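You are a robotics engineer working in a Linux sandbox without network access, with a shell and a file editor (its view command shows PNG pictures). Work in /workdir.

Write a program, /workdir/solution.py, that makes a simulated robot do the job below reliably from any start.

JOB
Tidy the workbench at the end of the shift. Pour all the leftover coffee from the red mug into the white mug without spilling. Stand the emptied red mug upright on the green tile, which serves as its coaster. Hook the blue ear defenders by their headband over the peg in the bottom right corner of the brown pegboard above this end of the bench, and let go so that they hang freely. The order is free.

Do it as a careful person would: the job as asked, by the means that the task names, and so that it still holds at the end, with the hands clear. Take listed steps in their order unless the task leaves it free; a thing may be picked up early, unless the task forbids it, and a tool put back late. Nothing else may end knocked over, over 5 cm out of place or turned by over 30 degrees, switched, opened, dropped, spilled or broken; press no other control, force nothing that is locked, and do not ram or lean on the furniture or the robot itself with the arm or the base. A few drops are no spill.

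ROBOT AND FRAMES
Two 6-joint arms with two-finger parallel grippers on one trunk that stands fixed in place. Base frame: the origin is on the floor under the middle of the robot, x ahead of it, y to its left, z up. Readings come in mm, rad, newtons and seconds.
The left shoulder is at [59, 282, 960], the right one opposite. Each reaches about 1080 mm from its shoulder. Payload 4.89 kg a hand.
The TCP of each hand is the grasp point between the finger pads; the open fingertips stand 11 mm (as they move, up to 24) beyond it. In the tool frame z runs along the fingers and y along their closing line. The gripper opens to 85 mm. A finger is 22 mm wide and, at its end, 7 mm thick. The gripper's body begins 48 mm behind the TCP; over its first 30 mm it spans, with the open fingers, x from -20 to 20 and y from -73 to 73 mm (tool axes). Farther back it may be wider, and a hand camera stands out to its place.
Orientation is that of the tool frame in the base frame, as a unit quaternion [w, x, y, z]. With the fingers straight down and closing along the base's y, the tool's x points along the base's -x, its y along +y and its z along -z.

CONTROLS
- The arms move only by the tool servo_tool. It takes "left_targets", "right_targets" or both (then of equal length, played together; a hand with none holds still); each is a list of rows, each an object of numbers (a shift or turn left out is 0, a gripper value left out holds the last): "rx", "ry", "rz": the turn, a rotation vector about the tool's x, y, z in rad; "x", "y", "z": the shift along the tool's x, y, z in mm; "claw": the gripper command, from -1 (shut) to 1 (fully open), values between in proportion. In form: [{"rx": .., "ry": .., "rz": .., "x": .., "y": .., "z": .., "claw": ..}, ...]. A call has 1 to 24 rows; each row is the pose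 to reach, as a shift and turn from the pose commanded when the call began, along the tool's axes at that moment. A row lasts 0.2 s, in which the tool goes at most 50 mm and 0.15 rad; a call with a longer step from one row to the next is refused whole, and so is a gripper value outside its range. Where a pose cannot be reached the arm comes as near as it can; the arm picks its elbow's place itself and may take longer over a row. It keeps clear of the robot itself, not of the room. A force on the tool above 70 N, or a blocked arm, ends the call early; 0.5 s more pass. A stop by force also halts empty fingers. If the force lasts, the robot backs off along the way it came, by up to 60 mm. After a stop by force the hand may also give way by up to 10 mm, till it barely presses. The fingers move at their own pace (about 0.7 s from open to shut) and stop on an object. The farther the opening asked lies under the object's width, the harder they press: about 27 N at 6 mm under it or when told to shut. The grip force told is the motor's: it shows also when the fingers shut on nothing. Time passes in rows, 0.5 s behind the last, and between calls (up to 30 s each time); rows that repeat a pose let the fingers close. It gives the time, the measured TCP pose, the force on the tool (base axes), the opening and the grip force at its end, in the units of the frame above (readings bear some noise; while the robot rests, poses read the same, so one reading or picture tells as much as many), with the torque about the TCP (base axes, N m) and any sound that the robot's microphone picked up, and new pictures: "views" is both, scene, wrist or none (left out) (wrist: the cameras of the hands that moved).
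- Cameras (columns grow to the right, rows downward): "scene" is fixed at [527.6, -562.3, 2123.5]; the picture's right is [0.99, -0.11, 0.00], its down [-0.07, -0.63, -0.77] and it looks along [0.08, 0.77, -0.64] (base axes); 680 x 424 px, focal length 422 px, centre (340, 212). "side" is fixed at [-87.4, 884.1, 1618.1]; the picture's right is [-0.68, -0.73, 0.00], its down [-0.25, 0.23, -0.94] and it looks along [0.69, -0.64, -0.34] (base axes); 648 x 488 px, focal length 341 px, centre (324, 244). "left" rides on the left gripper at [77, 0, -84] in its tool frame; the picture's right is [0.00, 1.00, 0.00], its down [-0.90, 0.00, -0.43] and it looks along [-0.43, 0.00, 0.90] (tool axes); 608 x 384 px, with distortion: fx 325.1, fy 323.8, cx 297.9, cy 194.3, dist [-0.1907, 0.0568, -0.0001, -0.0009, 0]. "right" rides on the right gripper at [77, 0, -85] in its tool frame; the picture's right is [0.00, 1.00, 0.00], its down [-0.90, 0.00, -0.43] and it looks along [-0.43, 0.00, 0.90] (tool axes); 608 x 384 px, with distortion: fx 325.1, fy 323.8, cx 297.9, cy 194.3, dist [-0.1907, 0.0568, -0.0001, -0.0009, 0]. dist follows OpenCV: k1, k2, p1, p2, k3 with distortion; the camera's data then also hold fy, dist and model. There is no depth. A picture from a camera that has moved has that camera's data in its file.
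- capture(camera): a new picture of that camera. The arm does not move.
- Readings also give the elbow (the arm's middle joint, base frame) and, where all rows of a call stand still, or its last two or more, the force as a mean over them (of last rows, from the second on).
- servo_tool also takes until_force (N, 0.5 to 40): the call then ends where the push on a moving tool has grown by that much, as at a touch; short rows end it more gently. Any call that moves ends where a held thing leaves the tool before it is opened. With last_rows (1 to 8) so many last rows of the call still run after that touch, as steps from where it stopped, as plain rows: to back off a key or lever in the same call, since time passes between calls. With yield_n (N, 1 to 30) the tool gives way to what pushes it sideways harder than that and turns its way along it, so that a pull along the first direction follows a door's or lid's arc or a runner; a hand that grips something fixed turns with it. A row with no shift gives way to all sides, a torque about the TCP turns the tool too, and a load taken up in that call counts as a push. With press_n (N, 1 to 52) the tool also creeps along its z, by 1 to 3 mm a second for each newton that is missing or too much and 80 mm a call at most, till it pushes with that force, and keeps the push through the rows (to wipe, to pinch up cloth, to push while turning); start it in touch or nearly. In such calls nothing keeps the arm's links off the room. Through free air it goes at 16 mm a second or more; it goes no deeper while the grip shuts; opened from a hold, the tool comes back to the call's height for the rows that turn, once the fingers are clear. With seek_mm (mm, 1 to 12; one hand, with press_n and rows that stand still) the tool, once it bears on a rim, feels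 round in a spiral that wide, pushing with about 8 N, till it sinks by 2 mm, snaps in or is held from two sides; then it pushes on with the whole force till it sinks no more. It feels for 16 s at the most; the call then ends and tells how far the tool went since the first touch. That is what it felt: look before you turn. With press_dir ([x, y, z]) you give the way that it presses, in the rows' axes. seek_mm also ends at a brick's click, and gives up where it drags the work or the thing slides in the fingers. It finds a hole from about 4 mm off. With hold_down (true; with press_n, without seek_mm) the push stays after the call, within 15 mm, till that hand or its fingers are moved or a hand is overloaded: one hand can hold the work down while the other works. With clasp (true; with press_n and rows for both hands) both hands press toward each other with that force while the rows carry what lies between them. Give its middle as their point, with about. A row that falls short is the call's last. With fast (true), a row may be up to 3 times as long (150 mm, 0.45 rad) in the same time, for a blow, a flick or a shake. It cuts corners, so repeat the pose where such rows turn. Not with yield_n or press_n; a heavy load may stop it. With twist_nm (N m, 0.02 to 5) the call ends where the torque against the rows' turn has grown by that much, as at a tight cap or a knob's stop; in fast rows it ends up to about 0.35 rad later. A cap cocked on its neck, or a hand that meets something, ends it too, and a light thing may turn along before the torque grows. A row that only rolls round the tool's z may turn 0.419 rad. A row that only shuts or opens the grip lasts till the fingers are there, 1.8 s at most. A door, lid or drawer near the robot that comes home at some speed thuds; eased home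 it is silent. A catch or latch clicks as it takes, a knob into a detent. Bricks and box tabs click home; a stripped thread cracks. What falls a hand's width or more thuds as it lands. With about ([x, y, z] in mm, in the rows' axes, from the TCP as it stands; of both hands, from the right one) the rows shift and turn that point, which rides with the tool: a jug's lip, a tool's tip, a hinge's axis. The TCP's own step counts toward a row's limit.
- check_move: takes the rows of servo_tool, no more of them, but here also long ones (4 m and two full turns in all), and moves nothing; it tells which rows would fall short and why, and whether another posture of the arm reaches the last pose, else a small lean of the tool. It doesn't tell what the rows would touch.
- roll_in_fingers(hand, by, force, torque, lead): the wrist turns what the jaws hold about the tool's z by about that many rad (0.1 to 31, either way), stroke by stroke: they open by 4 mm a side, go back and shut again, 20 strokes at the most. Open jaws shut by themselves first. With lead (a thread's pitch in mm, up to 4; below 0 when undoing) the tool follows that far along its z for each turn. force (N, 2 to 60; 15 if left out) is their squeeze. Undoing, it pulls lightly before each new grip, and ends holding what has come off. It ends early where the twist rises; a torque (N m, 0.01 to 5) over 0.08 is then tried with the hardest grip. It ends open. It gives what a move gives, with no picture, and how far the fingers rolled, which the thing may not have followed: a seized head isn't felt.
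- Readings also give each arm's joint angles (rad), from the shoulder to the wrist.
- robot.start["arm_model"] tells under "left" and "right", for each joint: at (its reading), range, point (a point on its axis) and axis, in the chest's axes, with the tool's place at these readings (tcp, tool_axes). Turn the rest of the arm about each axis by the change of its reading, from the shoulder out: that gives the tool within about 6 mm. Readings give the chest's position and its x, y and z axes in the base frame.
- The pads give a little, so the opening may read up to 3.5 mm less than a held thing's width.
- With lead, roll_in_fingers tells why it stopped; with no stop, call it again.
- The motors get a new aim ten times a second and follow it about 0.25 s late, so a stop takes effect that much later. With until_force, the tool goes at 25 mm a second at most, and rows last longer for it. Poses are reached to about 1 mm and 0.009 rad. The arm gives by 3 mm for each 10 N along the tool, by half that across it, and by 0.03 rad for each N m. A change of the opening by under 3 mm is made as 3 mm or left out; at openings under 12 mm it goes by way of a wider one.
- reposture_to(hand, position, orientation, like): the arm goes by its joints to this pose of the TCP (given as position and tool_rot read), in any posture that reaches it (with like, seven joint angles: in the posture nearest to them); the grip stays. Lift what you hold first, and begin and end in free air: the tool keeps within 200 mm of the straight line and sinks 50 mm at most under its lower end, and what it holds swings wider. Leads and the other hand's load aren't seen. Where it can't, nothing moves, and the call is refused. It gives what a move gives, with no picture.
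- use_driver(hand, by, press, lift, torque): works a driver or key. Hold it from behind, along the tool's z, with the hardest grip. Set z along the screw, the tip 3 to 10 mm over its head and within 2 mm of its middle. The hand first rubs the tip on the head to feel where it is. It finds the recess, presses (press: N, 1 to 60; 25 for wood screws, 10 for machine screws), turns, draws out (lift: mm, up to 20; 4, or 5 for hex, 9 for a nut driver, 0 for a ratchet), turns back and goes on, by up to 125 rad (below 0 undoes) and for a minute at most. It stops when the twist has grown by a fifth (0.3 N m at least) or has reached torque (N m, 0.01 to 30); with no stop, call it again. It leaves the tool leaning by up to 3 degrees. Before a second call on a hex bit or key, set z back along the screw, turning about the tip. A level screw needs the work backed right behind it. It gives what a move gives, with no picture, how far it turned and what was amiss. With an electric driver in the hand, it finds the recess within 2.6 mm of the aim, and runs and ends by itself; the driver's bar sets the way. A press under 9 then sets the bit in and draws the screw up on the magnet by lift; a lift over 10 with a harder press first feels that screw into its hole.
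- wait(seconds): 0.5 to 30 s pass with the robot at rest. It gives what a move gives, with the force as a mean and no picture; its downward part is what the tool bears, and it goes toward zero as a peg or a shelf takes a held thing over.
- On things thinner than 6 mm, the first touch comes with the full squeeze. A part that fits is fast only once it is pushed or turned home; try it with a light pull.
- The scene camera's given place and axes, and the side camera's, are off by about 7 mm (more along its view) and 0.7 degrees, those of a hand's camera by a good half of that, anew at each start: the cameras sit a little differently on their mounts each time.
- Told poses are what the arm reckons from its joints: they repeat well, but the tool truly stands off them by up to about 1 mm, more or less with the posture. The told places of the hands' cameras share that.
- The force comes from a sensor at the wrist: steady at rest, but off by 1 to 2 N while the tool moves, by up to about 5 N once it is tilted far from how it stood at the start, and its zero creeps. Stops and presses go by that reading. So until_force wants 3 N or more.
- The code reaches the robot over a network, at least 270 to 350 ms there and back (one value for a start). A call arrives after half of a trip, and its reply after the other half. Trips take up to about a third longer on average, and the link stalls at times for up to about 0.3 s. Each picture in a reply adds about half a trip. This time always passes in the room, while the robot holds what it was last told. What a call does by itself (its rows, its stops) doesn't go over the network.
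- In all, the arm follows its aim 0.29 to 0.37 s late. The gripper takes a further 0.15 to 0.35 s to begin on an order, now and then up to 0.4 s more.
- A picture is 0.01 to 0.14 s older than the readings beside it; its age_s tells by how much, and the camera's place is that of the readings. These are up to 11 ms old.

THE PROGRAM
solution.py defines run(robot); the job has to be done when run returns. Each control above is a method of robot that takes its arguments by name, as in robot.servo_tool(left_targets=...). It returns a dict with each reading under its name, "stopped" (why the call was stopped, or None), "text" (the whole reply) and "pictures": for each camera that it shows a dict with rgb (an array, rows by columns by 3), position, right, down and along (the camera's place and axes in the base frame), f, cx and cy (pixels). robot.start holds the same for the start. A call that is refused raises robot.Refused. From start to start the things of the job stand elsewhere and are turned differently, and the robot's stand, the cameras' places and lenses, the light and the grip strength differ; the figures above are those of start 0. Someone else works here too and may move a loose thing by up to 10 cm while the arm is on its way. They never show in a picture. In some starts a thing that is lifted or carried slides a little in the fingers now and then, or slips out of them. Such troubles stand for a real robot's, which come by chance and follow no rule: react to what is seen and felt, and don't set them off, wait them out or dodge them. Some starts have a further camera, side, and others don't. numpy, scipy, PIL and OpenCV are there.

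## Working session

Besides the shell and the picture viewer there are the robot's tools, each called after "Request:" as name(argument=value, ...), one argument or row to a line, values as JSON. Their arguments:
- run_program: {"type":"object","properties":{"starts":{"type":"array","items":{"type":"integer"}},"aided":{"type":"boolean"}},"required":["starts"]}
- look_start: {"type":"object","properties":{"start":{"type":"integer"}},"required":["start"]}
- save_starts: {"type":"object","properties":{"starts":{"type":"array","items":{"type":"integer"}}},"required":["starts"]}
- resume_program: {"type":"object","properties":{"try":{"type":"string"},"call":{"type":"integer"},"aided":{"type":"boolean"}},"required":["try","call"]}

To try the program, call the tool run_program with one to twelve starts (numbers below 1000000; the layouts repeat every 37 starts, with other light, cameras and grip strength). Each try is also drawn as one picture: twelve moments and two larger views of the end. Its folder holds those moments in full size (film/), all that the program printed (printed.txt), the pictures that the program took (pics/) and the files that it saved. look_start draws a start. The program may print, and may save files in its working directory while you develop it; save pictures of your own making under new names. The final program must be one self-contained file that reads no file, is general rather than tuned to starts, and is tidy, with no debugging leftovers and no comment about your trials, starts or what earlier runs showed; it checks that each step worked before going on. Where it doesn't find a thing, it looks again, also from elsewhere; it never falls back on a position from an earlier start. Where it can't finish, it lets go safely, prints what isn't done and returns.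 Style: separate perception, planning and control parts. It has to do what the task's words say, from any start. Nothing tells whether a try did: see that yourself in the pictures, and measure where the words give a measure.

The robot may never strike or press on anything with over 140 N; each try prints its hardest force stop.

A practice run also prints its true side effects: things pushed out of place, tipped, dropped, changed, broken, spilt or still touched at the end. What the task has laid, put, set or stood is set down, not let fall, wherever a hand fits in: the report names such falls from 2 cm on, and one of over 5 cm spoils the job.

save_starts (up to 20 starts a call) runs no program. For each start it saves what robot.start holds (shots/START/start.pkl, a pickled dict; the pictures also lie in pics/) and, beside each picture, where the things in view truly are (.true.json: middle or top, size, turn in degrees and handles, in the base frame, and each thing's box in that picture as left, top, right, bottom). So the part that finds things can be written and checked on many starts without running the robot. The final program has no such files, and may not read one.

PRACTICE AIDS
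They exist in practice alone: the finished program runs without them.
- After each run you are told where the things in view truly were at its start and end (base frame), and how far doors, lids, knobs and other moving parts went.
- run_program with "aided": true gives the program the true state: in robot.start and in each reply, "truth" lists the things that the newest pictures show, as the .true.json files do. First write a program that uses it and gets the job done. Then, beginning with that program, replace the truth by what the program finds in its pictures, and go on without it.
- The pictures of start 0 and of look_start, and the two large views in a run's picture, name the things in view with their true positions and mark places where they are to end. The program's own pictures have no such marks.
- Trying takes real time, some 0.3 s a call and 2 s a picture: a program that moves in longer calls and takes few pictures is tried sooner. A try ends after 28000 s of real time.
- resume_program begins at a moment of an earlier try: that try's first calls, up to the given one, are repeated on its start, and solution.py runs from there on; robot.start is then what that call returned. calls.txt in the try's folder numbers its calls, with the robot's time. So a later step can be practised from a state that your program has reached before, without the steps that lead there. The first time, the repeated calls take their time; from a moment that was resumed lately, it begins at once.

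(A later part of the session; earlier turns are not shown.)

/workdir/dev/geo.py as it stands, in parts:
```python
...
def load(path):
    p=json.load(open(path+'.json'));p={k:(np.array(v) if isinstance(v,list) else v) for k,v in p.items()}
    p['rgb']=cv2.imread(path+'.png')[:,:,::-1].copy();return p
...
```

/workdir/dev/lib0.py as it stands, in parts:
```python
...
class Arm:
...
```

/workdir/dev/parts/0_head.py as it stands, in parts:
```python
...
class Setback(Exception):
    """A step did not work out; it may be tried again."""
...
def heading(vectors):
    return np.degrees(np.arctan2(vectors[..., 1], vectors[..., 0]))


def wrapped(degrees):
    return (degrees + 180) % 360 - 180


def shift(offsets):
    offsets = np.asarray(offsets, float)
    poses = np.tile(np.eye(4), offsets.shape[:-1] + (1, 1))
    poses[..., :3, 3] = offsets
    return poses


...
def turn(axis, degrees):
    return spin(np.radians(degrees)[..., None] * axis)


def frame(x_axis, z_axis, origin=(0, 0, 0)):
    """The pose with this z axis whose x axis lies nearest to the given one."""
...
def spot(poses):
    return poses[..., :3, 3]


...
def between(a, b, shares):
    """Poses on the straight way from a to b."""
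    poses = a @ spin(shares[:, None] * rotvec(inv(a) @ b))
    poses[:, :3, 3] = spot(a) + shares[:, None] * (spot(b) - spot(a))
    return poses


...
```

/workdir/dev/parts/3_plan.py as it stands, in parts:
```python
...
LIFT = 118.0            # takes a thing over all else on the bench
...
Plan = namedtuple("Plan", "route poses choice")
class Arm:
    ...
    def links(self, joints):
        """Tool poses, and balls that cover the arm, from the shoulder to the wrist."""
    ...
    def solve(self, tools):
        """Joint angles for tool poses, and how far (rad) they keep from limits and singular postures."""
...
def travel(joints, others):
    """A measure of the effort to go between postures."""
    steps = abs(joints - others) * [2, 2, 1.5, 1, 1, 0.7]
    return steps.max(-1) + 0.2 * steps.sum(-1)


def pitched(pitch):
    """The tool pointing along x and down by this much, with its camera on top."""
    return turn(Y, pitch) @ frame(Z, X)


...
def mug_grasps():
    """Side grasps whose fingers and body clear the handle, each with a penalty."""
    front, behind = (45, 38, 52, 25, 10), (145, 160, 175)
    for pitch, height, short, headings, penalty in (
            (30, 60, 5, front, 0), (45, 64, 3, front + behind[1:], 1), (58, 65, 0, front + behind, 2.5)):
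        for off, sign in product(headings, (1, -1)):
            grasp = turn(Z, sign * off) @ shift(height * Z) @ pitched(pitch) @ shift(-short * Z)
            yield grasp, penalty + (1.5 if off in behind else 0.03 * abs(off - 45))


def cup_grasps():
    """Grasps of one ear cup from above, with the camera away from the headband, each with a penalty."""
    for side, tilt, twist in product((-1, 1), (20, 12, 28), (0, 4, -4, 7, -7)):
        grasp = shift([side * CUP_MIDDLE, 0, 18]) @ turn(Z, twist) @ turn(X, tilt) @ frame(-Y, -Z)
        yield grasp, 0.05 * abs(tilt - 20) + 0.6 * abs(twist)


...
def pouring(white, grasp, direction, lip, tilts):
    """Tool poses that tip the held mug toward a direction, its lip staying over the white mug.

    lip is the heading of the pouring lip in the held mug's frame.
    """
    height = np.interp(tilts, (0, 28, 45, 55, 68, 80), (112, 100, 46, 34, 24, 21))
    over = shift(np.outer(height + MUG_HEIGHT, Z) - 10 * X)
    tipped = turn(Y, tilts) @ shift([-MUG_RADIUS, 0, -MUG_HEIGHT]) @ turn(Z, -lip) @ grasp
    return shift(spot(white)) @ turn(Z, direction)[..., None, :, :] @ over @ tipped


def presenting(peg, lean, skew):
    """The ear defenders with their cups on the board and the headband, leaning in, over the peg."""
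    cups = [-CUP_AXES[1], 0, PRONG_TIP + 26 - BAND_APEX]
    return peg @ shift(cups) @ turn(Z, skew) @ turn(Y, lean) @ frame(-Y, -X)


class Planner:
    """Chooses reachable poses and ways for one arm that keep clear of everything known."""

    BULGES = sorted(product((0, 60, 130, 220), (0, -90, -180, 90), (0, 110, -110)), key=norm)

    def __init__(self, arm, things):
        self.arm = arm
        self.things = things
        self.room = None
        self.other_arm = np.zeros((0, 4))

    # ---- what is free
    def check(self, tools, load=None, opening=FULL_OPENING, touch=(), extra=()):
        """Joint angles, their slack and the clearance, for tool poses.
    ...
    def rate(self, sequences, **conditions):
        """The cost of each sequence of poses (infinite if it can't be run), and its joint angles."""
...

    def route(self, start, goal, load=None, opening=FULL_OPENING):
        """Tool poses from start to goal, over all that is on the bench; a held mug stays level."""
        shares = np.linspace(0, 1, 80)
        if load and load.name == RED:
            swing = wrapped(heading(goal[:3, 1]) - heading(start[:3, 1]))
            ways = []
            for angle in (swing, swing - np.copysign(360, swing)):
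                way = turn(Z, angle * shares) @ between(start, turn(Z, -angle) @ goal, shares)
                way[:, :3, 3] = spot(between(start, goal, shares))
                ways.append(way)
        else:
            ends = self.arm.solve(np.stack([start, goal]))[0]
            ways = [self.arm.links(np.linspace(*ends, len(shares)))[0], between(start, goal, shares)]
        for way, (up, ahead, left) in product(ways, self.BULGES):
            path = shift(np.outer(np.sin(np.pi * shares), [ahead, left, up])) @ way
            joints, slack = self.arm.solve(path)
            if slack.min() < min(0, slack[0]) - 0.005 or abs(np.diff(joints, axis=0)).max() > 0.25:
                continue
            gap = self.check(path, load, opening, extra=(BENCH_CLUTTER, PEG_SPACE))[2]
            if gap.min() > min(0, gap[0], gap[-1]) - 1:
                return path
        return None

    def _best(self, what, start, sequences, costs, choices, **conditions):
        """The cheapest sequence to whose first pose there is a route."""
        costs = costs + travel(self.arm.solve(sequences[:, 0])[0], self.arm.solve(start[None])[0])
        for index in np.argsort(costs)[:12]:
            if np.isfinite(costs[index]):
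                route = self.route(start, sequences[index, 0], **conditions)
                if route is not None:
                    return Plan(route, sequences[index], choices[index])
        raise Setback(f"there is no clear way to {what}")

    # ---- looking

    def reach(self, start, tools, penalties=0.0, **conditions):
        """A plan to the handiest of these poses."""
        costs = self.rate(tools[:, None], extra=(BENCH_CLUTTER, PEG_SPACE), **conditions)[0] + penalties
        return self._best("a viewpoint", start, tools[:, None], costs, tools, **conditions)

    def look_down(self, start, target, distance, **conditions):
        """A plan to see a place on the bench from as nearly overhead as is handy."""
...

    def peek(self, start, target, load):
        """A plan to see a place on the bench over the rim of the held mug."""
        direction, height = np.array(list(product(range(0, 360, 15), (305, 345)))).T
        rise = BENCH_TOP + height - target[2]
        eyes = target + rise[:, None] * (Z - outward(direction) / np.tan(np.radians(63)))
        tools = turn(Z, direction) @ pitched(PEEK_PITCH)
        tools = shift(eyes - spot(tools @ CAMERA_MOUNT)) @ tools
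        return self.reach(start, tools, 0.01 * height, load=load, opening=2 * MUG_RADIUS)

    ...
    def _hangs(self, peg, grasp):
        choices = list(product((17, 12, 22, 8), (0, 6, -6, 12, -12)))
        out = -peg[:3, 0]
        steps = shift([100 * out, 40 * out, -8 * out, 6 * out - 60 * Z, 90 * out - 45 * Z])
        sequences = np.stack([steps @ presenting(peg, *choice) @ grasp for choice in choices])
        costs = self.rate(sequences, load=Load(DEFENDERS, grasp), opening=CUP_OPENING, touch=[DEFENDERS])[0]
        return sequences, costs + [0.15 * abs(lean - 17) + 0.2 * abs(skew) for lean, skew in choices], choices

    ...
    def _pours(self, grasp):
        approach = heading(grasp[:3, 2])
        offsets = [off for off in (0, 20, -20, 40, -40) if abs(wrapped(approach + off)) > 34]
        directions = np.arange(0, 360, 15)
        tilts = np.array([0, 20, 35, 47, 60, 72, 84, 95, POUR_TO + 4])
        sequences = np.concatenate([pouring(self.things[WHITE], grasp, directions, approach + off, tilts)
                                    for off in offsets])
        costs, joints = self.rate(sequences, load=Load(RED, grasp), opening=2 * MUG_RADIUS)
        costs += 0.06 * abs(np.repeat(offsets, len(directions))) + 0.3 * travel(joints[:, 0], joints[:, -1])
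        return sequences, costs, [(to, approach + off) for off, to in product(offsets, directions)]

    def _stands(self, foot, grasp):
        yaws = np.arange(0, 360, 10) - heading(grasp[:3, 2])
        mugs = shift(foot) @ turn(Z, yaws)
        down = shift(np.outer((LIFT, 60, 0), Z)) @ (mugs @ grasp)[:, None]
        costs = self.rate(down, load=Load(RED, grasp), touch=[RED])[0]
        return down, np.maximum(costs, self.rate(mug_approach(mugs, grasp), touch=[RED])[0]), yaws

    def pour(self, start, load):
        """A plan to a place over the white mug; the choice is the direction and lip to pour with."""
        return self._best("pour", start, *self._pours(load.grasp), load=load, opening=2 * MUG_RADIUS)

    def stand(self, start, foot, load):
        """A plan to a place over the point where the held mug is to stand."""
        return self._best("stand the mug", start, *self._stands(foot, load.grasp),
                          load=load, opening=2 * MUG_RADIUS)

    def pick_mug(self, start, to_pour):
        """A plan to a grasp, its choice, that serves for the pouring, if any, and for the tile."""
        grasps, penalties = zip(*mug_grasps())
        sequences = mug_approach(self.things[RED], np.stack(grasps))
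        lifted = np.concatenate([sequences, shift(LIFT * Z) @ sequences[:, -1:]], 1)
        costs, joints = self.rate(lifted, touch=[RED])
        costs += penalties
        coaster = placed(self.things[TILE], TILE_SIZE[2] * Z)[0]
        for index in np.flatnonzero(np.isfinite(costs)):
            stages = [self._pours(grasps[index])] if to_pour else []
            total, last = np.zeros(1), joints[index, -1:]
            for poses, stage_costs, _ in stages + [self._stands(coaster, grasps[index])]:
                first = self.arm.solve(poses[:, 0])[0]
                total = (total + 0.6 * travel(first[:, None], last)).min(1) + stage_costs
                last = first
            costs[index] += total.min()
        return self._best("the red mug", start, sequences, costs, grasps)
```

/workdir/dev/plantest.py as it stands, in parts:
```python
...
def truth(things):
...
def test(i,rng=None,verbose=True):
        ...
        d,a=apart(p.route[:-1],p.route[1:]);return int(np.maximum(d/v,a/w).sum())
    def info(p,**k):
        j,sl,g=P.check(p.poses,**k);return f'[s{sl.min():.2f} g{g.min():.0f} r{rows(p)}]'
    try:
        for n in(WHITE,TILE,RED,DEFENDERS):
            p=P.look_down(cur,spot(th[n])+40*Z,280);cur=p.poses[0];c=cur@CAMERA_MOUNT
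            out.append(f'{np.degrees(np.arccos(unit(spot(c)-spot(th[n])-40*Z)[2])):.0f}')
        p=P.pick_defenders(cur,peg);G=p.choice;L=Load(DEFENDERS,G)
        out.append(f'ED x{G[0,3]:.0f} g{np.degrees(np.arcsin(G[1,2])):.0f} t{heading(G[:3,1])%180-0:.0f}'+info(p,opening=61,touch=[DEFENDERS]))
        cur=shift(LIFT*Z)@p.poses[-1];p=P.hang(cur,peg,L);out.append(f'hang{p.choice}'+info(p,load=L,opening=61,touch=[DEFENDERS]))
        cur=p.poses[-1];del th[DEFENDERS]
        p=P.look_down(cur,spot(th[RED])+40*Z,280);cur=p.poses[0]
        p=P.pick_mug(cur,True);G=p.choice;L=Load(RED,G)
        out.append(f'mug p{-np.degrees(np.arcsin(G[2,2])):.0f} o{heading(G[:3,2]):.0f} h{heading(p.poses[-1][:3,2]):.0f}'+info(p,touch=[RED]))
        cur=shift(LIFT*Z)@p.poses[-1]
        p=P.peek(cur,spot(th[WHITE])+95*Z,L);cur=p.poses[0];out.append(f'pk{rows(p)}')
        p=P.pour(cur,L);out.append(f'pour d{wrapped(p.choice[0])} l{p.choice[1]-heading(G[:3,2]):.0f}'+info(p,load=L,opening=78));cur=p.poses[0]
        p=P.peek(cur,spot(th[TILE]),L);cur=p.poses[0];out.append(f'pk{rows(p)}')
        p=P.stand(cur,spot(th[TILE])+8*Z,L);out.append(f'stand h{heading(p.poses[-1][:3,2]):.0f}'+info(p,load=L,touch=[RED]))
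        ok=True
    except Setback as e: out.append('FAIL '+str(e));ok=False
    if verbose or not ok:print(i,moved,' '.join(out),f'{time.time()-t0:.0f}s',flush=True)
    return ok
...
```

```bash
cd /workdir; cat > /tmp/a.py <<'E'
import sys;sys.path.insert(0,'dev')
from plantest import *
np.set_printoptions(precision=2,suppress=True,linewidth=200)
def setup(i):
    s=pickle.load(open(f'/workdir/shots/{i}/start.pkl','rb'))
    th,peg,room=truth(json.load(open(f'/workdir/shots/{i}/pics/000_scene.true.json'))['things'])
    side='left' if peg[1,3]>0 else 'right';arm=Arm(side,s);P=Planner(arm,th);P.room=room
    return P,th,peg
for i in(8,19,1):
    P,th,peg=setup(i)
    for side in(1,-1):
      for tilt in(12,20,28,36,44):
        G=shift([side*35.5,0,18])@turn(X,tilt)@frame(-Y,-Z);o=''
        for lean in(10,17):
          for skew in(-12,0,12):
            T=shift(np.array([8,-100])[:,None]*peg[:3,0])@presenting(peg,lean,skew)@G
            j,sl,g=P.check(T,Load(DEFENDERS,G),61,[DEFENDERS]);o+=f' | l{lean} k{skew} e{j[0,2]:.2f} s{sl.min():.2f} g{g.min():.0f}'
        print(i,side,tilt,o)
for i,p,off in((19,30,-45),(20,30,45),(17,30,52)):
    P,th,peg=setup(i)
    for G,_ in mug_grasps():
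        if abs(-np.degrees(np.arcsin(G[2,2]))-p)<1 and abs(heading(G[:3,2])-off)<1:break
    s,c,ch=P._pours(G);print(i,[(int(wrapped(a[0])),round(a[1]-off),round(x,1)) for a,x in zip(ch,c) if np.isfinite(x)])
    s,c,ch=P._stands(spot(th[TILE])+8*Z,G);print([(round(wrapped(a+off)),round(x,1)) for a,x in zip(ch,c) if np.isfinite(x)])
E
python3 /tmp/a.py | sed 's/np.float64//g'
```

```text
8 1 12  | l10 k-12 e0.00 s-0.20 g-inf | l10 k0 e0.00 s-0.20 g-inf | l10 k12 e0.34 s0.14 g-8 | l17 k-12 e0.00 s-0.20 g-inf | l17 k0 e0.00 s-0.20 g-inf | l17 k12 e0.20 s-0.00 g-14
8 1 20  | l10 k-12 e0.00 s-0.20 g-inf | l10 k0 e0.00 s-0.20 g-inf | l10 k12 e0.35 s0.15 g-17 | l17 k-12 e0.00 s-0.20 g-inf | l17 k0 e0.00 s-0.20 g-inf | l17 k12 e0.32 s0.12 g-11
8 1 28  | l10 k-12 e0.00 s-0.20 g-inf | l10 k0 e0.00 s-0.20 g-inf | l10 k12 e0.28 s0.08 g-24 | l17 k-12 e0.00 s-0.20 g-inf | l17 k0 e0.00 s-0.20 g-inf | l17 k12 e0.33 s0.13 g-20
8 1 36  | l10 k-12 e0.00 s-0.20 g-inf | l10 k0 e0.00 s-0.20 g-inf | l10 k12 e0.00 s-0.20 g-inf | l17 k-12 e0.00 s-0.20 g-inf | l17 k0 e0.00 s-0.20 g-inf | l17 k12 e0.24 s0.04 g-22
8 1 44  | l10 k-12 e0.00 s-0.20 g-inf | l10 k0 e0.00 s-0.20 g-inf | l10 k12 e0.00 s-0.20 g-inf | l17 k-12 e0.00 s-0.20 g-inf | l17 k0 e0.00 s-0.20 g-inf | l17 k12 e0.00 s-0.20 g-inf
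8 -1 12  | l10 k-12 e0.00 s-0.20 g-inf | l10 k0 e0.00 s-0.20 g-inf | l10 k12 e0.00 s-0.20 g-inf | l17 k-12 e0.00 s-0.20 g-inf | l17 k0 e0.00 s-0.20 g-inf | l17 k12 e0.00 s-0.20 g-inf
8 -1 20  | l10 k-12 e0.00 s-0.20 g-inf | l10 k0 e0.00 s-0.20 g-inf | l10 k12 e0.00 s-0.20 g-inf | l17 k-12 e0.00 s-0.20 g-inf | l17 k0 e0.00 s-0.20 g-inf | l17 k12 e0.00 s-0.20 g-inf
8 -1 28  | l10 k-12 e0.00 s-0.20 g-inf | l10 k0 e0.00 s-0.20 g-inf | l10 k12 e0.00 s-0.20 g-inf | l17 k-12 e0.00 s-0.20 g-inf | l17 k0 e0.00 s-0.20 g-inf | l17 k12 e0.00 s-0.20 g-inf
8 -1 36  | l10 k-12 e0.00 s-0.20 g-inf | l10 k0 e0.00 s-0.20 g-inf | l10 k12 e0.00 s-0.20 g-inf | l17 k-12 e0.00 s-0.20 g-inf | l17 k0 e0.00 s-0.20 g-inf | l17 k12 e0.00 s-0.20 g-inf
8 -1 44  | l10 k-12 e0.00 s-0.20 g-inf | l10 k0 e0.00 s-0.20 g-inf | l10 k12 e0.00 s-0.20 g-inf | l17 k-12 e0.00 s-0.20 g-inf | l17 k0 e0.00 s-0.20 g-inf | l17 k12 e0.00 s-0.20 g-inf
19 1 12  | l10 k-12 e0.00 s-0.20 g-inf | l10 k0 e0.00 s-0.20 g-inf | l10 k12 e0.42 s0.22 g2 | l17 k-12 e0.00 s-0.20 g-inf | l17 k0 e0.00 s-0.20 g-inf | l17 k12 e0.30 s0.10 g1
19 1 20  | l10 k-12 e0.00 s-0.20 g-inf | l10 k0 e0.00 s-0.20 g-inf | l10 k12 e0.44 s0.24 g2 | l17 k-12 e0.00 s-0.20 g-inf | l17 k0 e0.00 s-0.20 g-inf | l17 k12 e0.41 s0.21 g1
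19 1 28  | l10 k-12 e0.00 s-0.20 g-inf | l10 k0 e0.00 s-0.20 g-inf | l10 k12 e0.39 s0.19 g2 | l17 k-12 e0.00 s-0.20 g-inf | l17 k0 e0.00 s-0.20 g-inf | l17 k12 e0.42 s0.22 g2
19 1 36  | l10 k-12 e0.00 s-0.20 g-inf | l10 k0 e0.00 s-0.20 g-inf | l10 k12 e0.24 s0.04 g3 | l17 k-12 e0.00 s-0.20 g-inf | l17 k0 e0.00 s-0.20 g-inf | l17 k12 e0.36 s0.16 g2
19 1 44  | l10 k-12 e0.00 s-0.20 g-inf | l10 k0 e0.00 s-0.20 g-inf | l10 k12 e0.00 s-0.20 g-inf | l17 k-12 e0.00 s-0.20 g-inf | l17 k0 e0.00 s-0.20 g-inf | l17 k12 e0.17 s-0.03 g2
19 -1 12  | l10 k-12 e0.00 s-0.20 g-inf | l10 k0 e0.00 s-0.20 g-inf | l10 k12 e0.00 s-0.20 g-inf | l17 k-12 e0.00 s-0.20 g-inf | l17 k0 e0.00 s-0.20 g-inf | l17 k12 e0.00 s-0.20 g-inf
19 -1 20  | l10 k-12 e0.00 s-0.20 g-inf | l10 k0 e0.00 s-0.20 g-inf | l10 k12 e0.00 s-0.20 g-inf | l17 k-12 e0.00 s-0.20 g-inf | l17 k0 e0.00 s-0.20 g-inf | l17 k12 e0.00 s-0.20 g-inf
19 -1 28  | l10 k-12 e0.00 s-0.20 g-inf | l10 k0 e0.00 s-0.20 g-inf | l10 k12 e0.00 s-0.20 g-inf | l17 k-12 e0.00 s-0.20 g-inf | l17 k0 e0.00 s-0.20 g-inf | l17 k12 e0.00 s-0.20 g-inf
19 -1 36  | l10 k-12 e0.00 s-0.20 g-inf | l10 k0 e0.00 s-0.20 g-inf | l10 k12 e0.00 s-0.20 g-inf | l17 k-12 e0.00 s-0.20 g-inf | l17 k0 e0.00 s-0.20 g-inf | l17 k12 e0.00 s-0.20 g-inf
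19 -1 44  | l10 k-12 e0.00 s-0.20 g-inf | l10 k0 e0.00 s-0.20 g-inf | l10 k12 e0.00 s-0.20 g-inf | l17 k-12 e0.00 s-0.20 g-inf | l17 k0 e0.00 s-0.20 g-inf | l17 k12 e0.00 s-0.20 g-inf
1 1 12  | l10 k-12 e0.43 s0.23 g17 | l10 k0 e0.33 s0.13 g17 | l10 k12 e0.00 s-0.20 g-inf | l17 k-12 e0.31 s0.11 g16 | l17 k0 e0.12 s-0.08 g16 | l17 k12 e0.00 s-0.20 g-inf
1 1 20  | l10 k-12 e0.45 s0.25 g17 | l10 k0 e0.36 s0.16 g17 | l10 k12 e0.00 s-0.20 g-inf | l17 k-12 e0.42 s0.22 g16 | l17 k0 e0.31 s0.11 g16 | l17 k12 e0.00 s-0.20 g-inf
1 1 28  | l10 k-12 e0.39 s0.19 g17 | l10 k0 e0.29 s0.09 g17 | l10 k12 e0.00 s-0.20 g-inf | l17 k-12 e0.43 s0.23 g16 | l17 k0 e0.34 s0.14 g16 | l17 k12 e0.00 s-0.20 g-inf
1 1 36  | l10 k-12 e0.21 s0.01 g18 | l10 k0 e0.00 s-0.20 g-inf | l10 k12 e0.00 s-0.20 g-inf | l17 k-12 e0.36 s0.16 g17 | l17 k0 e0.25 s0.05 g17 | l17 k12 e0.00 s-0.20 g-inf
1 1 44  | l10 k-12 e0.00 s-0.20 g-inf | l10 k0 e0.00 s-0.20 g-inf | l10 k12 e0.00 s-0.20 g-inf | l17 k-12 e0.12 s-0.08 g17 | l17 k0 e0.00 s-0.20 g-inf | l17 k12 e0.00 s-0.20 g-inf
1 -1 12  | l10 k-12 e0.30 s0.10 g2 | l10 k0 e0.43 s0.23 g17 | l10 k12 e0.38 s0.18 g17 | l17 k-12 e0.08 s-0.12 g-inf | l17 k0 e0.30 s0.10 g16 | l17 k12 e0.23 s0.03 g16
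1 -1 20  | l10 k-12 e0.32 s0.12 g-2 | l10 k0 e0.46 s0.26 g17 | l10 k12 e0.41 s0.21 g17 | l17 k-12 e0.28 s0.08 g1 | l17 k0 e0.42 s0.22 g16 | l17 k12 e0.37 s0.17 g16
1 -1 28  | l10 k-12 e0.22 s0.02 g-5 | l10 k0 e0.41 s0.21 g13 | l10 k12 e0.36 s0.16 g17 | l17 k-12 e0.29 s0.09 g-3 | l17 k0 e0.44 s0.24 g16 | l17 k12 e0.39 s0.19 g16
1 -1 36  | l10 k-12 e0.00 s-0.20 g-inf | l10 k0 e0.24 s0.04 g10 | l10 k12 e0.16 s-0.04 g18 | l17 k-12 e0.15 s-0.05 g-5 | l17 k0 e0.37 s0.17 g12 | l17 k12 e0.32 s0.12 g17
1 -1 44  | l10 k-12 e0.00 s-0.20 g-inf | l10 k0 e0.00 s-0.20 g-inf | l10 k12 e0.00 s-0.20 g-inf | l17 k-12 e0.00 s-0.20 g-inf | l17 k0 e0.16 s-0.04 g10 | l17 k12 e0.00 s-0.20 g-inf
19 [(-75, 0, (2.6)), (-60, 0, (1.4)), (-45, 0, (3.5)), (-75, -20, (2.5)), (-60, -20, (3.1)), (-45, -20, (3.6))]
[(30, (2.4)), (160, (2.1)), (170, (0.4)), (-180, (0.0)), (-170, (0.0)), (-160, (0.0)), (-150, (0.0)), (-140, (0.0)), (-130, (0.7)), (-120, (2.2)), (-70, (1.4)), (-60, (0.0)), (-50, (0.0)), (-40, (0.0)), (-30, (0.0)), (-20, (1.0))]
20 [(45, 40, (3.2)), (60, 40, (4.4))]
[(0, (0.4)), (10, (0.0)), (20, (0.0)), (30, (0.0)), (40, (0.5)), (-140, (2.5)), (-130, (0.0)), (-120, (0.0)), (-110, (0.0)), (-100, (0.0)), (-90, (0.0)), (-80, (0.0))]
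17 [(45, 0, (1.1)), (60, 0, (0.9)), (75, 0, (1.6)), (-105, 0, (1.4)), (-90, 0, (2.1)), (-75, 0, (1.6)), (-60, 0, (3.1)), (-45, 0, (3.0)), (45, 20, (2.6)), (60, 20, (2.1)), (75, 20, (2.0)), (90, 20, (2.1)), (-90, 20, (1.9)), (-75, 20, (2.2)), (15, 40, (3.6)), (60, 40, (3.2)), (75, 40, (3.2)), (90, 40, (3.2)), (105, 40, (3.3)), (120, 40, (5.4))]
[(0, (3.1)), (10, (0.0)), (20, (0.8))]
```

```bash
cd /workdir; python3 - <<'E'
import re
p='dev/parts/3_plan.py';s=open(p).read()
def rep(a,b):
    global s
    assert s.count(a)==1,(s.count(a),a)
    s=s.replace(a,b)
rep('''    for pitch, height, short, headings, penalty in (
            (30, 60, 5, front, 0), (45, 64, 3, front + behind[1:], 1), (58, 65, 0, front + behind, 2.5)):
        for off, sign in product(headings, (1, -1)):
            grasp = turn(Z, sign * off) @ shift(height * Z) @ pitched(pitch) @ shift(-short * Z)
            yield grasp, penalty + (1.5 if off in behind else 0.03 * abs(off - 45))
''','''    for pitch, height, short, headings, penalty in (
            (30, 60, 5, front, 0), (45, 64, 3, front, 1), (58, 65, 0, front, 2.5),
            (48, 70, 2, behind[1:], 3), (58, 67, 0, behind, 4)):
        for off, sign in product(headings, (1, -1)):
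            grasp = turn(Z, sign * off) @ shift(height * Z) @ pitched(pitch) @ shift(-short * Z)
            yield grasp, penalty + (0.03 * abs(off - 45) if off in front else 0)
''')
rep('''    for side, tilt, twist in product((-1, 1), (20, 12, 28), (0, 4, -4, 7, -7)):
        grasp = shift([side * CUP_MIDDLE, 0, 18]) @ turn(Z, twist) @ turn(X, tilt) @ frame(-Y, -Z)
        yield grasp, 0.05 * abs(tilt - 20) + 0.6 * abs(twist)
''','''    for side, low, tilt, twist in product((-1, 1), (0, 12, 22), (20, 12, 28), (0, 4, -4, 7, -7)):
        grasp = shift([side * CUP_MIDDLE, -low, 18]) @ turn(Z, twist) @ turn(X, tilt) @ frame(-Y, -Z)
        yield grasp, 0.09 * low + 0.05 * abs(tilt - 20) + 0.6 * abs(twist)
''')
rep('''    height = np.interp(tilts, (0, 28, 45, 55, 68, 80), (112, 100, 46, 34, 24, 21))
''','''    height = np.interp(tilts, (0, 28, 45, 55, 68, 80), (112, 100, 46, 34, 24, 21))
    height += max(0, 0.6 * (abs(wrapped(lip - heading(grasp[:3, 2]))) - 45))    # a finger is under the lip
''')
rep('''    cups = [-CUP_AXES[1], 0, PRONG_TIP + 26 - BAND_APEX]
''','''    cups = [-CUP_AXES[1] - 0.42 * abs(skew), 0, PRONG_TIP + 26 - BAND_APEX]
''')
rep('''(0, 60, 130, 220), (0, -90, -180, 90), (0, 110, -110)), key=norm)''','''(0, 60, 130, 220), (0, -90, -180, -290, 90), (0, 110, -110, 220, -220)), key=norm)''')
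rep('''            for angle in (swing, swing - np.copysign(360, swing)):
                way = turn(Z, angle * shares) @ between(start, turn(Z, -angle) @ goal, shares)
''','''            for span, angle in product(((0, 1), (0.3, 0.7), (0, 0.5), (0.5, 1)),
                                       (swing, swing - np.copysign(360, swing))):
                way = between(start, turn(Z, -angle) @ goal, shares)
                way = turn(Z, np.interp(shares, span, (0, angle))) @ way
''')
rep('''    def peek(self, start, target, load):
        """A plan to see a place on the bench over the rim of the held mug."""''','''    def peek(self, start, target, load, onward):
        """A plan to see a place on the bench over the rim of the held mug, on the way to a further pose."""''')
rep('''        return self.reach(start, tools, 0.01 * height, load=load, opening=2 * MUG_RADIUS)''','''        detour = 1.5 * travel(self.arm.solve(tools)[0], self.arm.solve(onward[None])[0])
        return self.reach(start, tools, 0.01 * height + detour, load=load, opening=2 * MUG_RADIUS)''')
rep('''100 * out, 40 * out, -8 * out, 6 * out - 60 * Z''','''100 * out, 40 * out, -4 * out, 6 * out - 60 * Z''')
rep('''for off in (0, 20, -20, 40, -40) if abs(wrapped(approach + off)) > 34]''','''for off in (0, 20, -20, 40, -40, 65, -65, 90, -90)
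                   if abs(wrapped(approach + off)) > 34]''')
open(p,'w').write(s)
p='dev/plantest.py';s=open(p).read()
rep("p=P.peek(cur,spot(th[WHITE])+95*Z,L)","p=P.peek(cur,spot(th[WHITE])+95*Z,L,P.pour(cur,L).poses[0])")
rep("p=P.peek(cur,spot(th[TILE]),L)","p=P.peek(cur,spot(th[TILE]),L,P.stand(cur,spot(th[TILE])+8*Z,L).poses[0])")
rep("ED x{G[0,3]:.0f} ","ED x{G[0,3]:.0f} y{G[1,3]:.0f} ")
open(p,'w').write(s)
E
export OMP_NUM_THREADS=1; (timeout 550 python3 dev/plantest.py 5 8 19 29 1 6 15 17 20 23 25 34 7 2 10 12 > /tmp/o1 &  timeout 550 python3 dev/plantest.py rand 1 > /tmp/o2; wait); cat /tmp/o1 /tmp/o2
```

```text
5  0 0 0 0 ED x36 y0 g12 t0[s0.72 g25 r36] hang(17, 0)[s0.14 g20 r28] mug p30 o45 h165[s0.68 g30 r8] pk11 pour d135 l0[s0.51 g15 r5] FAIL there is no clear way to stand the mug 15s
8  0 0 0 0 ED x36 y-12 g12 t0[s0.72 g27 r6] hang(17, 12)[s0.21 g14 r24] mug p48 o-175 h172[s0.70 g30 r4] pk10 pour d120 l0[s0.10 g18 r2] pk24 stand h-130[s0.59 g20 r5] 6s
19  0 0 0 0 ED x36 y-12 g20 t0[s0.70 g27 r32] hang(17, 6)[s0.20 g19 r28] mug p30 o-45 h170[s0.70 g30 r8] FAIL there is no clear way to pour 33s
29  0 0 0 0 ED x36 y0 g12 t0[s0.64 g25 r4] hang(17, 0)[s0.13 g20 r25] mug p45 o-52 h-148[s0.71 g34 r8] pk17 pour d-60 l0[s0.41 g22 r2] pk9 stand h-130[s0.60 g31 r5] 7s
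1  0 0 0 0 ED x36 y0 g20 t0[s0.57 g25 r16] hang(17, 0)[s0.16 g20 r27] mug p30 o45 h-110[s0.28 g30 r8] pk13 pour d-75 l0[s0.27 g19 r5] pk5 stand h-80[s0.24 g28 r5] 7s
6  0 0 0 0 ED x36 y0 g20 t0[s0.64 g25 r35] hang(17, 0)[s0.27 g20 r31] mug p58 o-52 h115[s0.63 g23 r33] pk8 pour d75 l0[s0.20 g22 r2] pk11 stand h20[s0.39 g17 r5] 5s
15  0 0 0 0 ED x36 y0 g12 t0[s0.00 g25 r32] hang(12, 0)[s0.14 g21 r40] mug p30 o45 h-86[s0.22 g30 r8] pk12 pour d-45 l0[s0.26 g19 r6] pk8 stand h-90[s0.22 g38 r6] 7s
17  0 0 0 0 ED x36 y0 g20 t0[s0.05 g25 r28] hang(17, 0)[s0.24 g20 r41] mug p30 o52 h-112[s0.35 g30 r10] pk10 pour d-75 l0[s0.25 g14 r5] FAIL there is no clear way to stand the mug 5s
20  0 0 0 0 ED x36 y0 g20 t0[s0.63 g25 r16] hang(17, 0)[s0.16 g20 r19] mug p30 o45 h-138[s0.50 g30 r11] FAIL there is no clear way to pour 8s
23  0 0 0 0 ED x36 y0 g20 t176[s0.04 g24 r31] hang(17, 0)[s0.17 g20 r41] mug p30 o-52 h-161[s0.63 g30 r11] pk14 pour d-105 l0[s0.36 g22 r5] pk5 stand h-110[s0.29 g38 r5] 6s
25  0 0 0 0 ED x36 y0 g20 t4[s0.01 g24 r42] hang(17, 0)[s0.14 g20 r40] mug p45 o52 h-122[s0.53 g11 r10] pk8 pour d-120 l0[s0.18 g13 r2] pk9 stand h-60[s0.54 g23 r5] 4s
34  0 0 0 0 ED x-36 y0 g12 t0[s0.06 g25 r27] hang(17, 6)[s0.21 g1 r37] mug p48 o160 h-113[s0.49 g40 r4] pk13 pour d-135 l-20[s0.34 g22 r2] pk11 stand h-30[s0.20 g16 r6] 5s
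7  0 0 0 0 ED x36 y0 g20 t0[s0.53 g25 r19] hang(17, 0)[s0.16 g20 r26] mug p30 o45 h113[s0.62 g22 r12] pk7 pour d135 l0[s0.45 g19 r5] pk18 stand h-140[s0.43 g38 r5] 6s
2  0 0 0 0 ED x36 y0 g20 t0[s0.66 g25 r32] hang(17, 0)[s0.24 g20 r32] mug p48 o160 h-100[s0.47 g40 r4] pk11 pour d-60 l0[s0.27 g22 r2] pk5 stand h-60[s0.53 g48 r5] 6s
10  0 0 0 0 ED x36 y0 g20 t0[s0.52 g25 r27] hang(17, 0)[s0.16 g20 r31] mug p48 o-175 h-94[s0.46 g40 r5] pk10 pour d-60 l0[s0.32 g22 r2] pk4 stand h-80[s0.48 g48 r5] 5s
12  0 0 0 0 ED x36 y0 g20 t0[s0.60 g25 r17] hang(17, 0)[s0.24 g20 r25] mug p45 o52 h91[s0.56 g15 r18] pk6 pour d60 l0[s0.35 g22 r2] pk9 stand h10[s0.32 g42 r5] 6s
5 red mug 0 0 0 0 ED x36 y0 g12 t0[s0.72 g25 r32] hang(17, 0)[s0.14 g20 r28] mug p30 o45 h-167[s0.72 g30 r8] pk10 pour d135 l0[s0.51 g15 r6] FAIL there is no clear way to stand the mug 14s
17 ear defenders 0 0 0 0 ED x36 y0 g20 t176[s0.03 g24 r33] hang(17, 0)[s0.24 g20 r42] mug p30 o52 h-112[s0.35 g30 r10] pk10 pour d-75 l0[s0.25 g14 r5] FAIL there is no clear way to stand the mug 6s
19 ear defenders 0 0 0 0 ED x36 y-12 g20 t0[s0.69 g27 r31] hang(17, 6)[s0.20 g19 r28] mug p30 o-45 h170[s0.70 g30 r8] FAIL there is no clear way to pour 27s
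34
```

```bash
cd /workdir; cat > /tmp/a.py <<'E'
import sys;sys.path.insert(0,'dev')
from plantest import *
np.set_printoptions(precision=2,suppress=True,linewidth=220)
def setup(i):
    s=pickle.load(open(f'/workdir/shots/{i}/start.pkl','rb'))
    th,peg,room=truth(json.load(open(f'/workdir/shots/{i}/pics/000_scene.true.json'))['things'])
    side='left' if peg[1,3]>0 else 'right';arm=Arm(side,s);P=Planner(arm,th);P.room=room;del th[DEFENDERS]
    return P,th,peg
for i,p,off,at in((19,30,-45,[500,-200]),(19,30,-45,[560,-60]),(17,30,52,[520,350]),(17,30,52,[620,420])):
    P,th,peg=setup(i)
    for G,_ in mug_grasps():
        if abs(-np.degrees(np.arcsin(G[2,2]))-p)<1 and abs(heading(G[:3,2])-off)<1:break
    hs=np.arange(-180,180,15.)
    T=shift([*at,1050])@turn(Z,hs-off)@G
    j,sl,g=P.check(T,Load(RED,G),78)
    print(i,at)
    for h,a,b,c in zip(hs,j,sl,g):print('  ',h,a,round(b,2),round(c))if np.isfinite(c) else print('  ',h,a,b)
E
python3 /tmp/a.py | awk 'NR<=25 || (NR>50 && NR<=75)'
```

```text
19 [500, -200]
   -180.0 [0.13 0.58 0.97 0.51 1.46 0.06] 0.71 93
   -165.0 [ 0.21  0.62  0.91  0.49  1.62 -0.03] 0.71 66
   -150.0 [ 0.29  0.63  0.9   0.5   1.77 -0.12] 0.7 41
   -135.0 [ 0.37  0.6   0.95  0.55  1.93 -0.22] 0.66 25
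   -120.0 [ 0.44  0.54  1.06  0.64  2.09 -0.33] 0.59 8
   -105.0 [ 0.5   0.45  1.2   0.78  2.24 -0.48] 0.5 -1
   -90.0 [ 0.56  0.34  1.38  0.98  2.39 -0.67] 0.4 -14
   -75.0 [ 0.6   0.21  1.59  1.28  2.53 -0.96] 0.3 -21
   -60.0 [ 0.62  0.09  1.82  1.74  2.61 -1.37] 0.23 6
   -45.0 [ 0.62  0.01  2.03  2.32  2.6  -1.89] 0.24 27
   -30.0 [ 0.58 -0.04  2.18  2.81  2.45 -2.36] 0.35 36
   -15.0 [ 0.49 -0.11  2.3   3.09  2.2  -2.71] 0.34 55
   0.0 [ 0.33 -0.2   2.39  3.21  1.86 -2.97] 0.07 82
   15.0 [ 0.13 -0.29  2.46  3.21  1.45  3.07] -0.03 112
   30.0 [-0.08 -0.35  2.48  3.09  1.05  2.81] 0.24 103
   45.0 [-0.24 -0.37  2.44  2.81  0.74  2.46] 0.39 84
   60.0 [-0.31 -0.35  2.34  2.35  0.56  1.98] 0.25 57
   75.0 [-0.32 -0.26  2.16  1.8   0.53  1.45] 0.22 21
   90.0 [-0.3  -0.11  1.95  1.37  0.59  1.02] 0.28 12
   105.0 [-0.25  0.04  1.75  1.09  0.71  0.73] 0.37 49
   120.0 [-0.18  0.19  1.56  0.9   0.85  0.53] 0.47 75
   135.0 [-0.11  0.31  1.38  0.76  1.    0.38] 0.56 94
   150.0 [-0.03  0.43  1.22  0.66  1.15  0.26] 0.63 108
   165.0 [0.05 0.52 1.08 0.57 1.3  0.16] 0.68 120
17 [520, 350]
   -180.0 [-0.1   0.55  1.03  0.53  1.65 -0.05] 0.72 63
   -165.0 [-0.18  0.52  1.07  0.55  1.5   0.04] 0.72 89
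   -150.0 [-0.27  0.46  1.16  0.59  1.35  0.13] 0.7 116
   -135.0 [-0.35  0.38  1.28  0.66  1.2   0.23] 0.65 128
   -120.0 [-0.43  0.28  1.43  0.75  1.05  0.34] 0.59 137
   -105.0 [-0.51  0.16  1.59  0.87  0.9   0.47] 0.51 144
   -90.0 [-0.58  0.02  1.77  1.02  0.76  0.65] 0.41 140
   -75.0 [-0.64 -0.14  1.95  1.24  0.64  0.89] 0.32 134
   -60.0 [-0.68 -0.3   2.15  1.57  0.55  1.26] 0.24 130
   -45.0 [-0.69 -0.44  2.34  2.07  0.53  1.76] 0.23 129
   -30.0 [-0.64 -0.48  2.47  2.59  0.65  2.29] 0.33 134
   -15.0 [-0.5  -0.47  2.53  2.96  0.93  2.7 ] 0.32 143
   0.0 [-0.27 -0.41  2.52  3.14  1.33  3.  ] 0.04 120
   15.0 [-0.03 -0.31  2.47  3.2   1.77 -3.03] 0.02 89
   30.0 [ 0.15 -0.2   2.38  3.11  2.14 -2.76] 0.28 60
   45.0 [ 0.26 -0.11  2.26  2.86  2.42 -2.43] 0.38 39
   60.0 [ 0.31 -0.06  2.12  2.41  2.58 -1.97] 0.25 28
   75.0 [ 0.32  0.01  1.92  1.83  2.61 -1.45] 0.22 12
   90.0 [ 0.3   0.13  1.7   1.36  2.54 -1.01] 0.28 -19
   105.0 [ 0.26  0.26  1.5   1.04  2.42 -0.71] 0.38 -17
   120.0 [ 0.21  0.37  1.33  0.84  2.27 -0.51] 0.48 1
   135.0 [ 0.14  0.45  1.19  0.7   2.12 -0.36] 0.57 8
   150.0 [ 0.07  0.52  1.09  0.6   1.96 -0.24] 0.64 25
   165.0 [-0.01  0.55  1.03  0.55  1.81 -0.14] 0.69 41
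```

```bash
cd /workdir; python3 - <<'E'
p='dev/parts/3_plan.py';s=open(p).read()
def rep(a,b):
    global s
    assert s.count(a)==1,(s.count(a),a)
    s=s.replace(a,b)
a=s.index("    def route(self");b=s.index("    # ---- looking")
s=s[:a]+'''    def route(self, start, goal, load=None, opening=FULL_OPENING):
        """Tool poses from start to goal, over all that is on the bench; a held mug stays level."""
        shares = np.linspace(0, 1, 97)
        ends = self.arm.solve(np.stack([start, goal]))[0]
        if load and load.name == RED:
            swing = wrapped(heading(goal[:3, 1]) - heading(start[:3, 1]))
            ways = []
            for angle, span in product((swing, swing - np.copysign(360, swing)),
                                       ((0, 1), (0.25, 0.75), (0, 0.55), (0.45, 1))):
                way = turn(Z, np.interp(shares, span, (0, angle))) @ between(start, turn(Z, -angle) @ goal, shares)
                way[:, :3, 3] = spot(between(start, goal, shares))
                ways.append(way)
        else:
            ways = [self.arm.links(np.linspace(*ends, len(shares)))[0], between(start, goal, shares)]
        conditions = dict(load=load, opening=opening, extra=(BENCH_CLUTTER, PEG_SPACE))
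        bulges = shift(self.BULGES[:, None] * np.sin(np.pi * shares)[:, None])
        for way in ways:
            costs = self.rate(bulges[:, 8:-8:4] @ way[8:-8:4], **conditions)[0] + norm(self.BULGES, axis=1) / 90
            for index in cheapest(costs, 4):
                path = bulges[index] @ way
                joints, slack, gap = self.check(path, **conditions)
                if (slack.min() > min(0, slack[0]) - 0.005 and gap.min() > min(0, gap[0], gap[-1]) - 1
                        and abs(np.diff(joints, axis=0)).max() < 0.3):
                    return path
        return None

    def _best(self, what, start, sequences, costs, choices, serves=None, **conditions):
        """The cheapest sequence to whose first pose there is a route and which serves what follows."""
        costs = costs + travel(self.arm.solve(sequences[:, 0])[0], self.arm.solve(start[None])[0])
        for index in cheapest(costs, 16 if serves else 5):
            route = self.route(start, sequences[index, 0], **conditions)
            if route is not None:
                plan = Plan(route, sequences[index], choices[index])
                if serves is None or serves(plan):
                    return plan
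        raise Setback(f"there is no clear way to {what}")

'''+s[b:]
rep('''    BULGES = sorted(product((0, 60, 130, 220), (0, -90, -180, -290, 90), (0, 110, -110, 220, -220)), key=norm)''',
'''    BULGES = np.array(list(product((0, -80, -170, -280, 90), (0, 100, -100, 220, -220), (0, 50, 120, 220))))''')
rep('''def pitched(pitch):''','''def cheapest(costs, count):
    return [index for index in np.argsort(costs)[:count] if np.isfinite(costs[index])]


def pitched(pitch):''')
rep('''        return self._best("the red mug", start, sequences, costs, grasps)
''','''
        def serves(plan):
            tool, load = shift(LIFT * Z) @ plan.poses[-1], Load(RED, plan.choice)
            try:
                return self.stand(self.pour(tool, load).poses[0] if to_pour else tool, coaster, load)
            except Setback:
                return None

        return self._best("the red mug", start, sequences, costs, grasps, serves)
''')
rep("total = (total + 0.6 * travel(first[:, None], last)).min(1)","total = (total + travel(first[:, None], last)).min(1)")
open(p,'w').write(s)
E
export OMP_NUM_THREADS=1; (timeout 570 python3 dev/plantest.py all > /tmp/o1 &  timeout 570 python3 dev/plantest.py rand 2 > /tmp/o2; wait); cut -d' ' -f1,7- /tmp/o1 | sed 's/ED.*hang/hang/'; cat /tmp/o2
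```

```text
0 hang(17, 0)[s0.23 g20 r30] mug p30 o45 h-60[s0.27 g30 r9] pk8 pour d-45 l0[s0.24 g17 r6] pk6 stand h-80[s0.23 g24 r6] 9s
1 hang(17, 0)[s0.16 g20 r27] mug p30 o45 h-110[s0.28 g30 r8] pk13 pour d-75 l0[s0.27 g19 r5] pk6 stand h-80[s0.24 g28 r5] 10s
2 hang(17, 0)[s0.24 g20 r32] mug p48 o160 h-100[s0.47 g40 r4] pk11 pour d-60 l0[s0.27 g22 r4] pk6 stand h-60[s0.53 g48 r5] 10s
3 hang(17, 0)[s0.16 g20 r19] mug p48 o160 h-83[s0.47 g40 r4] pk11 pour d-105 l0[s0.10 g18 r4] pk6 stand h-70[s0.51 g23 r5] 7s
4 hang(17, 0)[s0.16 g20 r38] mug p30 o-38 h-98[s0.27 g17 r9] pk8 pour d-105 l-20[s0.29 g22 r5] pk7 stand h-80[s0.24 g21 r5] 10s
5 hang(17, 0)[s0.14 g20 r28] mug p45 o45 h165[s0.68 g34 r5] pk11 pour d135 l0[s0.36 g11 r4] pk6 stand h-170[s0.68 g6 r5] 10s
6 hang(17, 0)[s0.27 g20 r31] mug p58 o-52 h115[s0.63 g23 r33] pk7 pour d75 l0[s0.20 g22 r4] pk12 stand h20[s0.39 g17 r6] 7s
7 hang(17, 0)[s0.16 g20 r24] mug p45 o45 h113[s0.64 g28 r10] pk13 pour d45 l0[s0.27 g19 r4] pk6 stand h10[s0.36 g42 r5] 9s
8 hang(17, 12)[s0.21 g14 r24] mug p48 o-175 h172[s0.70 g30 r4] pk10 pour d120 l0[s0.10 g18 r4] pk24 stand h-130[s0.59 g20 r5] 8s
9 hang(17, 0)[s0.24 g20 r24] mug p30 o45 h-133[s0.58 g30 r12] pk12 pour d-75 l0[s0.24 g19 r5] pk6 stand h-110[s0.32 g38 r6] 10s
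10 hang(17, 0)[s0.16 g20 r31] mug p30 o-45 h36[s0.25 g28 r51] pk5 pour d60 l0[s0.24 g15 r6] pk10 stand h30[s0.39 g27 r5] 9s
11 hang(17, 0)[s0.16 g20 r30] mug p45 o-52 h-61[s0.45 g34 r6] pk9 pour d-45 l0[s0.22 g22 r4] pk9 stand h-40[s0.29 g18 r7] 10s
12 hang(17, 0)[s0.24 g20 r23] mug p45 o52 h91[s0.56 g15 r18] pk6 pour d60 l0[s0.35 g22 r4] pk9 stand h10[s0.32 g42 r5] 11s
13 hang(17, 0)[s0.16 g20 r19] mug p30 o-45 h-158[s0.59 g30 r14] pk15 pour d-105 l0[s0.36 g17 r5] pk6 stand h-110[s0.28 g38 r5] 9s
14 hang(17, 0)[s0.24 g20 r27] mug p48 o175 h-119[s0.52 g40 r9] pk12 pour d-120 l0[s0.16 g22 r4] pk6 stand h-100[s0.47 g48 r6] 10s
15 hang(12, 0)[s0.14 g21 r40] mug p30 o45 h-86[s0.22 g30 r8] pk12 pour d-45 l0[s0.26 g19 r6] pk8 stand h-90[s0.22 g38 r6] 11s
16 hang(17, 0)[s0.16 g20 r21] mug p30 o52 h-104[s0.26 g30 r8] pk13 pour d-75 l0[s0.24 g23 r5] pk6 stand h-100[s0.25 g38 r5] 10s
17 hang(17, 0)[s0.24 g20 r41] mug p45 o52 h-112[s0.48 g34 r8] pk11 pour d-120 l0[s0.23 g22 r4] pk12 stand h-30[s0.20 g18 r6] 19s
18 hang(17, 0)[s0.16 g20 r33] mug p45 o52 h-98[s0.43 g34 r5] pk12 pour d-60 l0[s0.33 g23 r4] pk6 stand h-30[s0.15 g26 r5] 11s
19 hang(17, 6)[s0.20 g19 r28] mug p45 o-45 h170[s0.69 g34 r5] pk16 pour d90 l0[s0.20 g7 r4] pk9 stand h170[s0.72 g20 r7] 31s
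20 hang(17, 0)[s0.16 g20 r19] mug p30 o-25 h152[s0.72 g22 r23] pk21 pour d-120 l-20[s0.26 g17 r5] pk6 stand h-120[s0.34 g38 r5] 8s
21 hang(17, 0)[s0.16 g20 r25] mug p48 o-160 h-136[s0.53 g40 r8] pk8 pour d-165 l0[s0.18 g22 r4] pk12 stand h-110[s0.49 g48 r5] 10s
22 hang(17, 0)[s0.16 g20 r23] mug p48 o160 h-125[s0.51 g40 r4] pk14 pour d-75 l0[s0.35 g18 r4] pk3 stand h-80[s0.48 g47 r5] 9s
23 hang(17, 0)[s0.17 g20 r41] mug p30 o-52 h-161[s0.63 g30 r11] pk14 pour d-105 l0[s0.36 g22 r5] pk5 stand h-110[s0.29 g38 r5] 9s
24 hang(17, 0)[s0.24 g20 r39] mug p45 o52 h-91[s0.44 g28 r5] pk8 pour d-60 l0[s0.36 g23 r4] pk9 stand h-50[s0.53 g42 r5] 11s
25 hang(17, 0)[s0.14 g20 r40] mug p45 o52 h-122[s0.53 g11 r10] pk8 pour d-120 l0[s0.18 g13 r4] pk9 stand h-60[s0.54 g23 r5] 8s
26 hang(17, 0)[s0.16 g20 r19] mug p30 o-52 h35[s0.22 g26 r46] pk6 pour d60 l0[s0.24 g21 r6] pk10 stand h20[s0.38 g33 r5] 8s
27 hang(17, 0)[s0.16 g20 r25] mug p30 o-45 h-113[s0.33 g17 r8] pk9 pour d-90 l0[s0.30 g18 r5] pk5 stand h-100[s0.24 g38 r5] 8s
28 hang(17, 0)[s0.16 g20 r25] mug p30 o52 h-111[s0.38 g30 r8] pk11 pour d-90 l0[s0.38 g22 r5] pk7 stand h-100[s0.24 g38 r5] 10s
29 hang(17, 0)[s0.13 g20 r25] mug p45 o-52 h-148[s0.71 g34 r8] pk17 pour d-60 l0[s0.41 g22 r4] pk9 stand h-130[s0.60 g31 r5] 8s
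30 hang(17, 0)[s0.16 g20 r24] mug p48 o160 h-106[s0.47 g40 r4] pk12 pour d-60 l0[s0.28 g22 r4] pk4 stand h-90[s0.46 g48 r5] 9s
31 hang(17, 0)[s0.16 g20 r29] mug p48 o-160 h-127[s0.52 g40 r7] pk10 pour d-135 l0[s0.21 g23 r4] pk6 stand h-110[s0.48 g48 r5] 11s
32 hang(17, 0)[s0.16 g20 r25] mug p30 o52 h-70[s0.18 g30 r10] pk9 pour d-60 l0[s0.22 g22 r8] pk5 stand h-60[s0.41 g38 r5] 12s
33 hang(17, 0)[s0.24 g20 r25] mug p30 o45 h49[s0.22 g25 r48] pk6 pour d45 l0[s0.32 g16 r6] pk8 stand h10[s0.18 g26 r5] 9s
34 hang(17, 6)[s0.21 g1 r37] mug p58 o45 h132[s0.71 g15 r21] pk17 pour d45 l0[s0.10 g16 r3] pk6 stand h10[s0.28 g25 r5] 8s
35 hang(17, 0)[s0.24 g20 r24] mug p30 o52 h-80[s0.22 g30 r8] pk10 pour d-90 l0[s0.32 g14 r10] pk5 stand h-80[s0.22 g31 r5] 10s
36 hang(17, 0)[s0.16 g20 r23] mug p30 o-52 h-144[s0.61 g30 r10] pk12 pour d-90 l0[s0.31 g22 r5] pk5 stand h-100[s0.25 g38 r5] 10s
37
```

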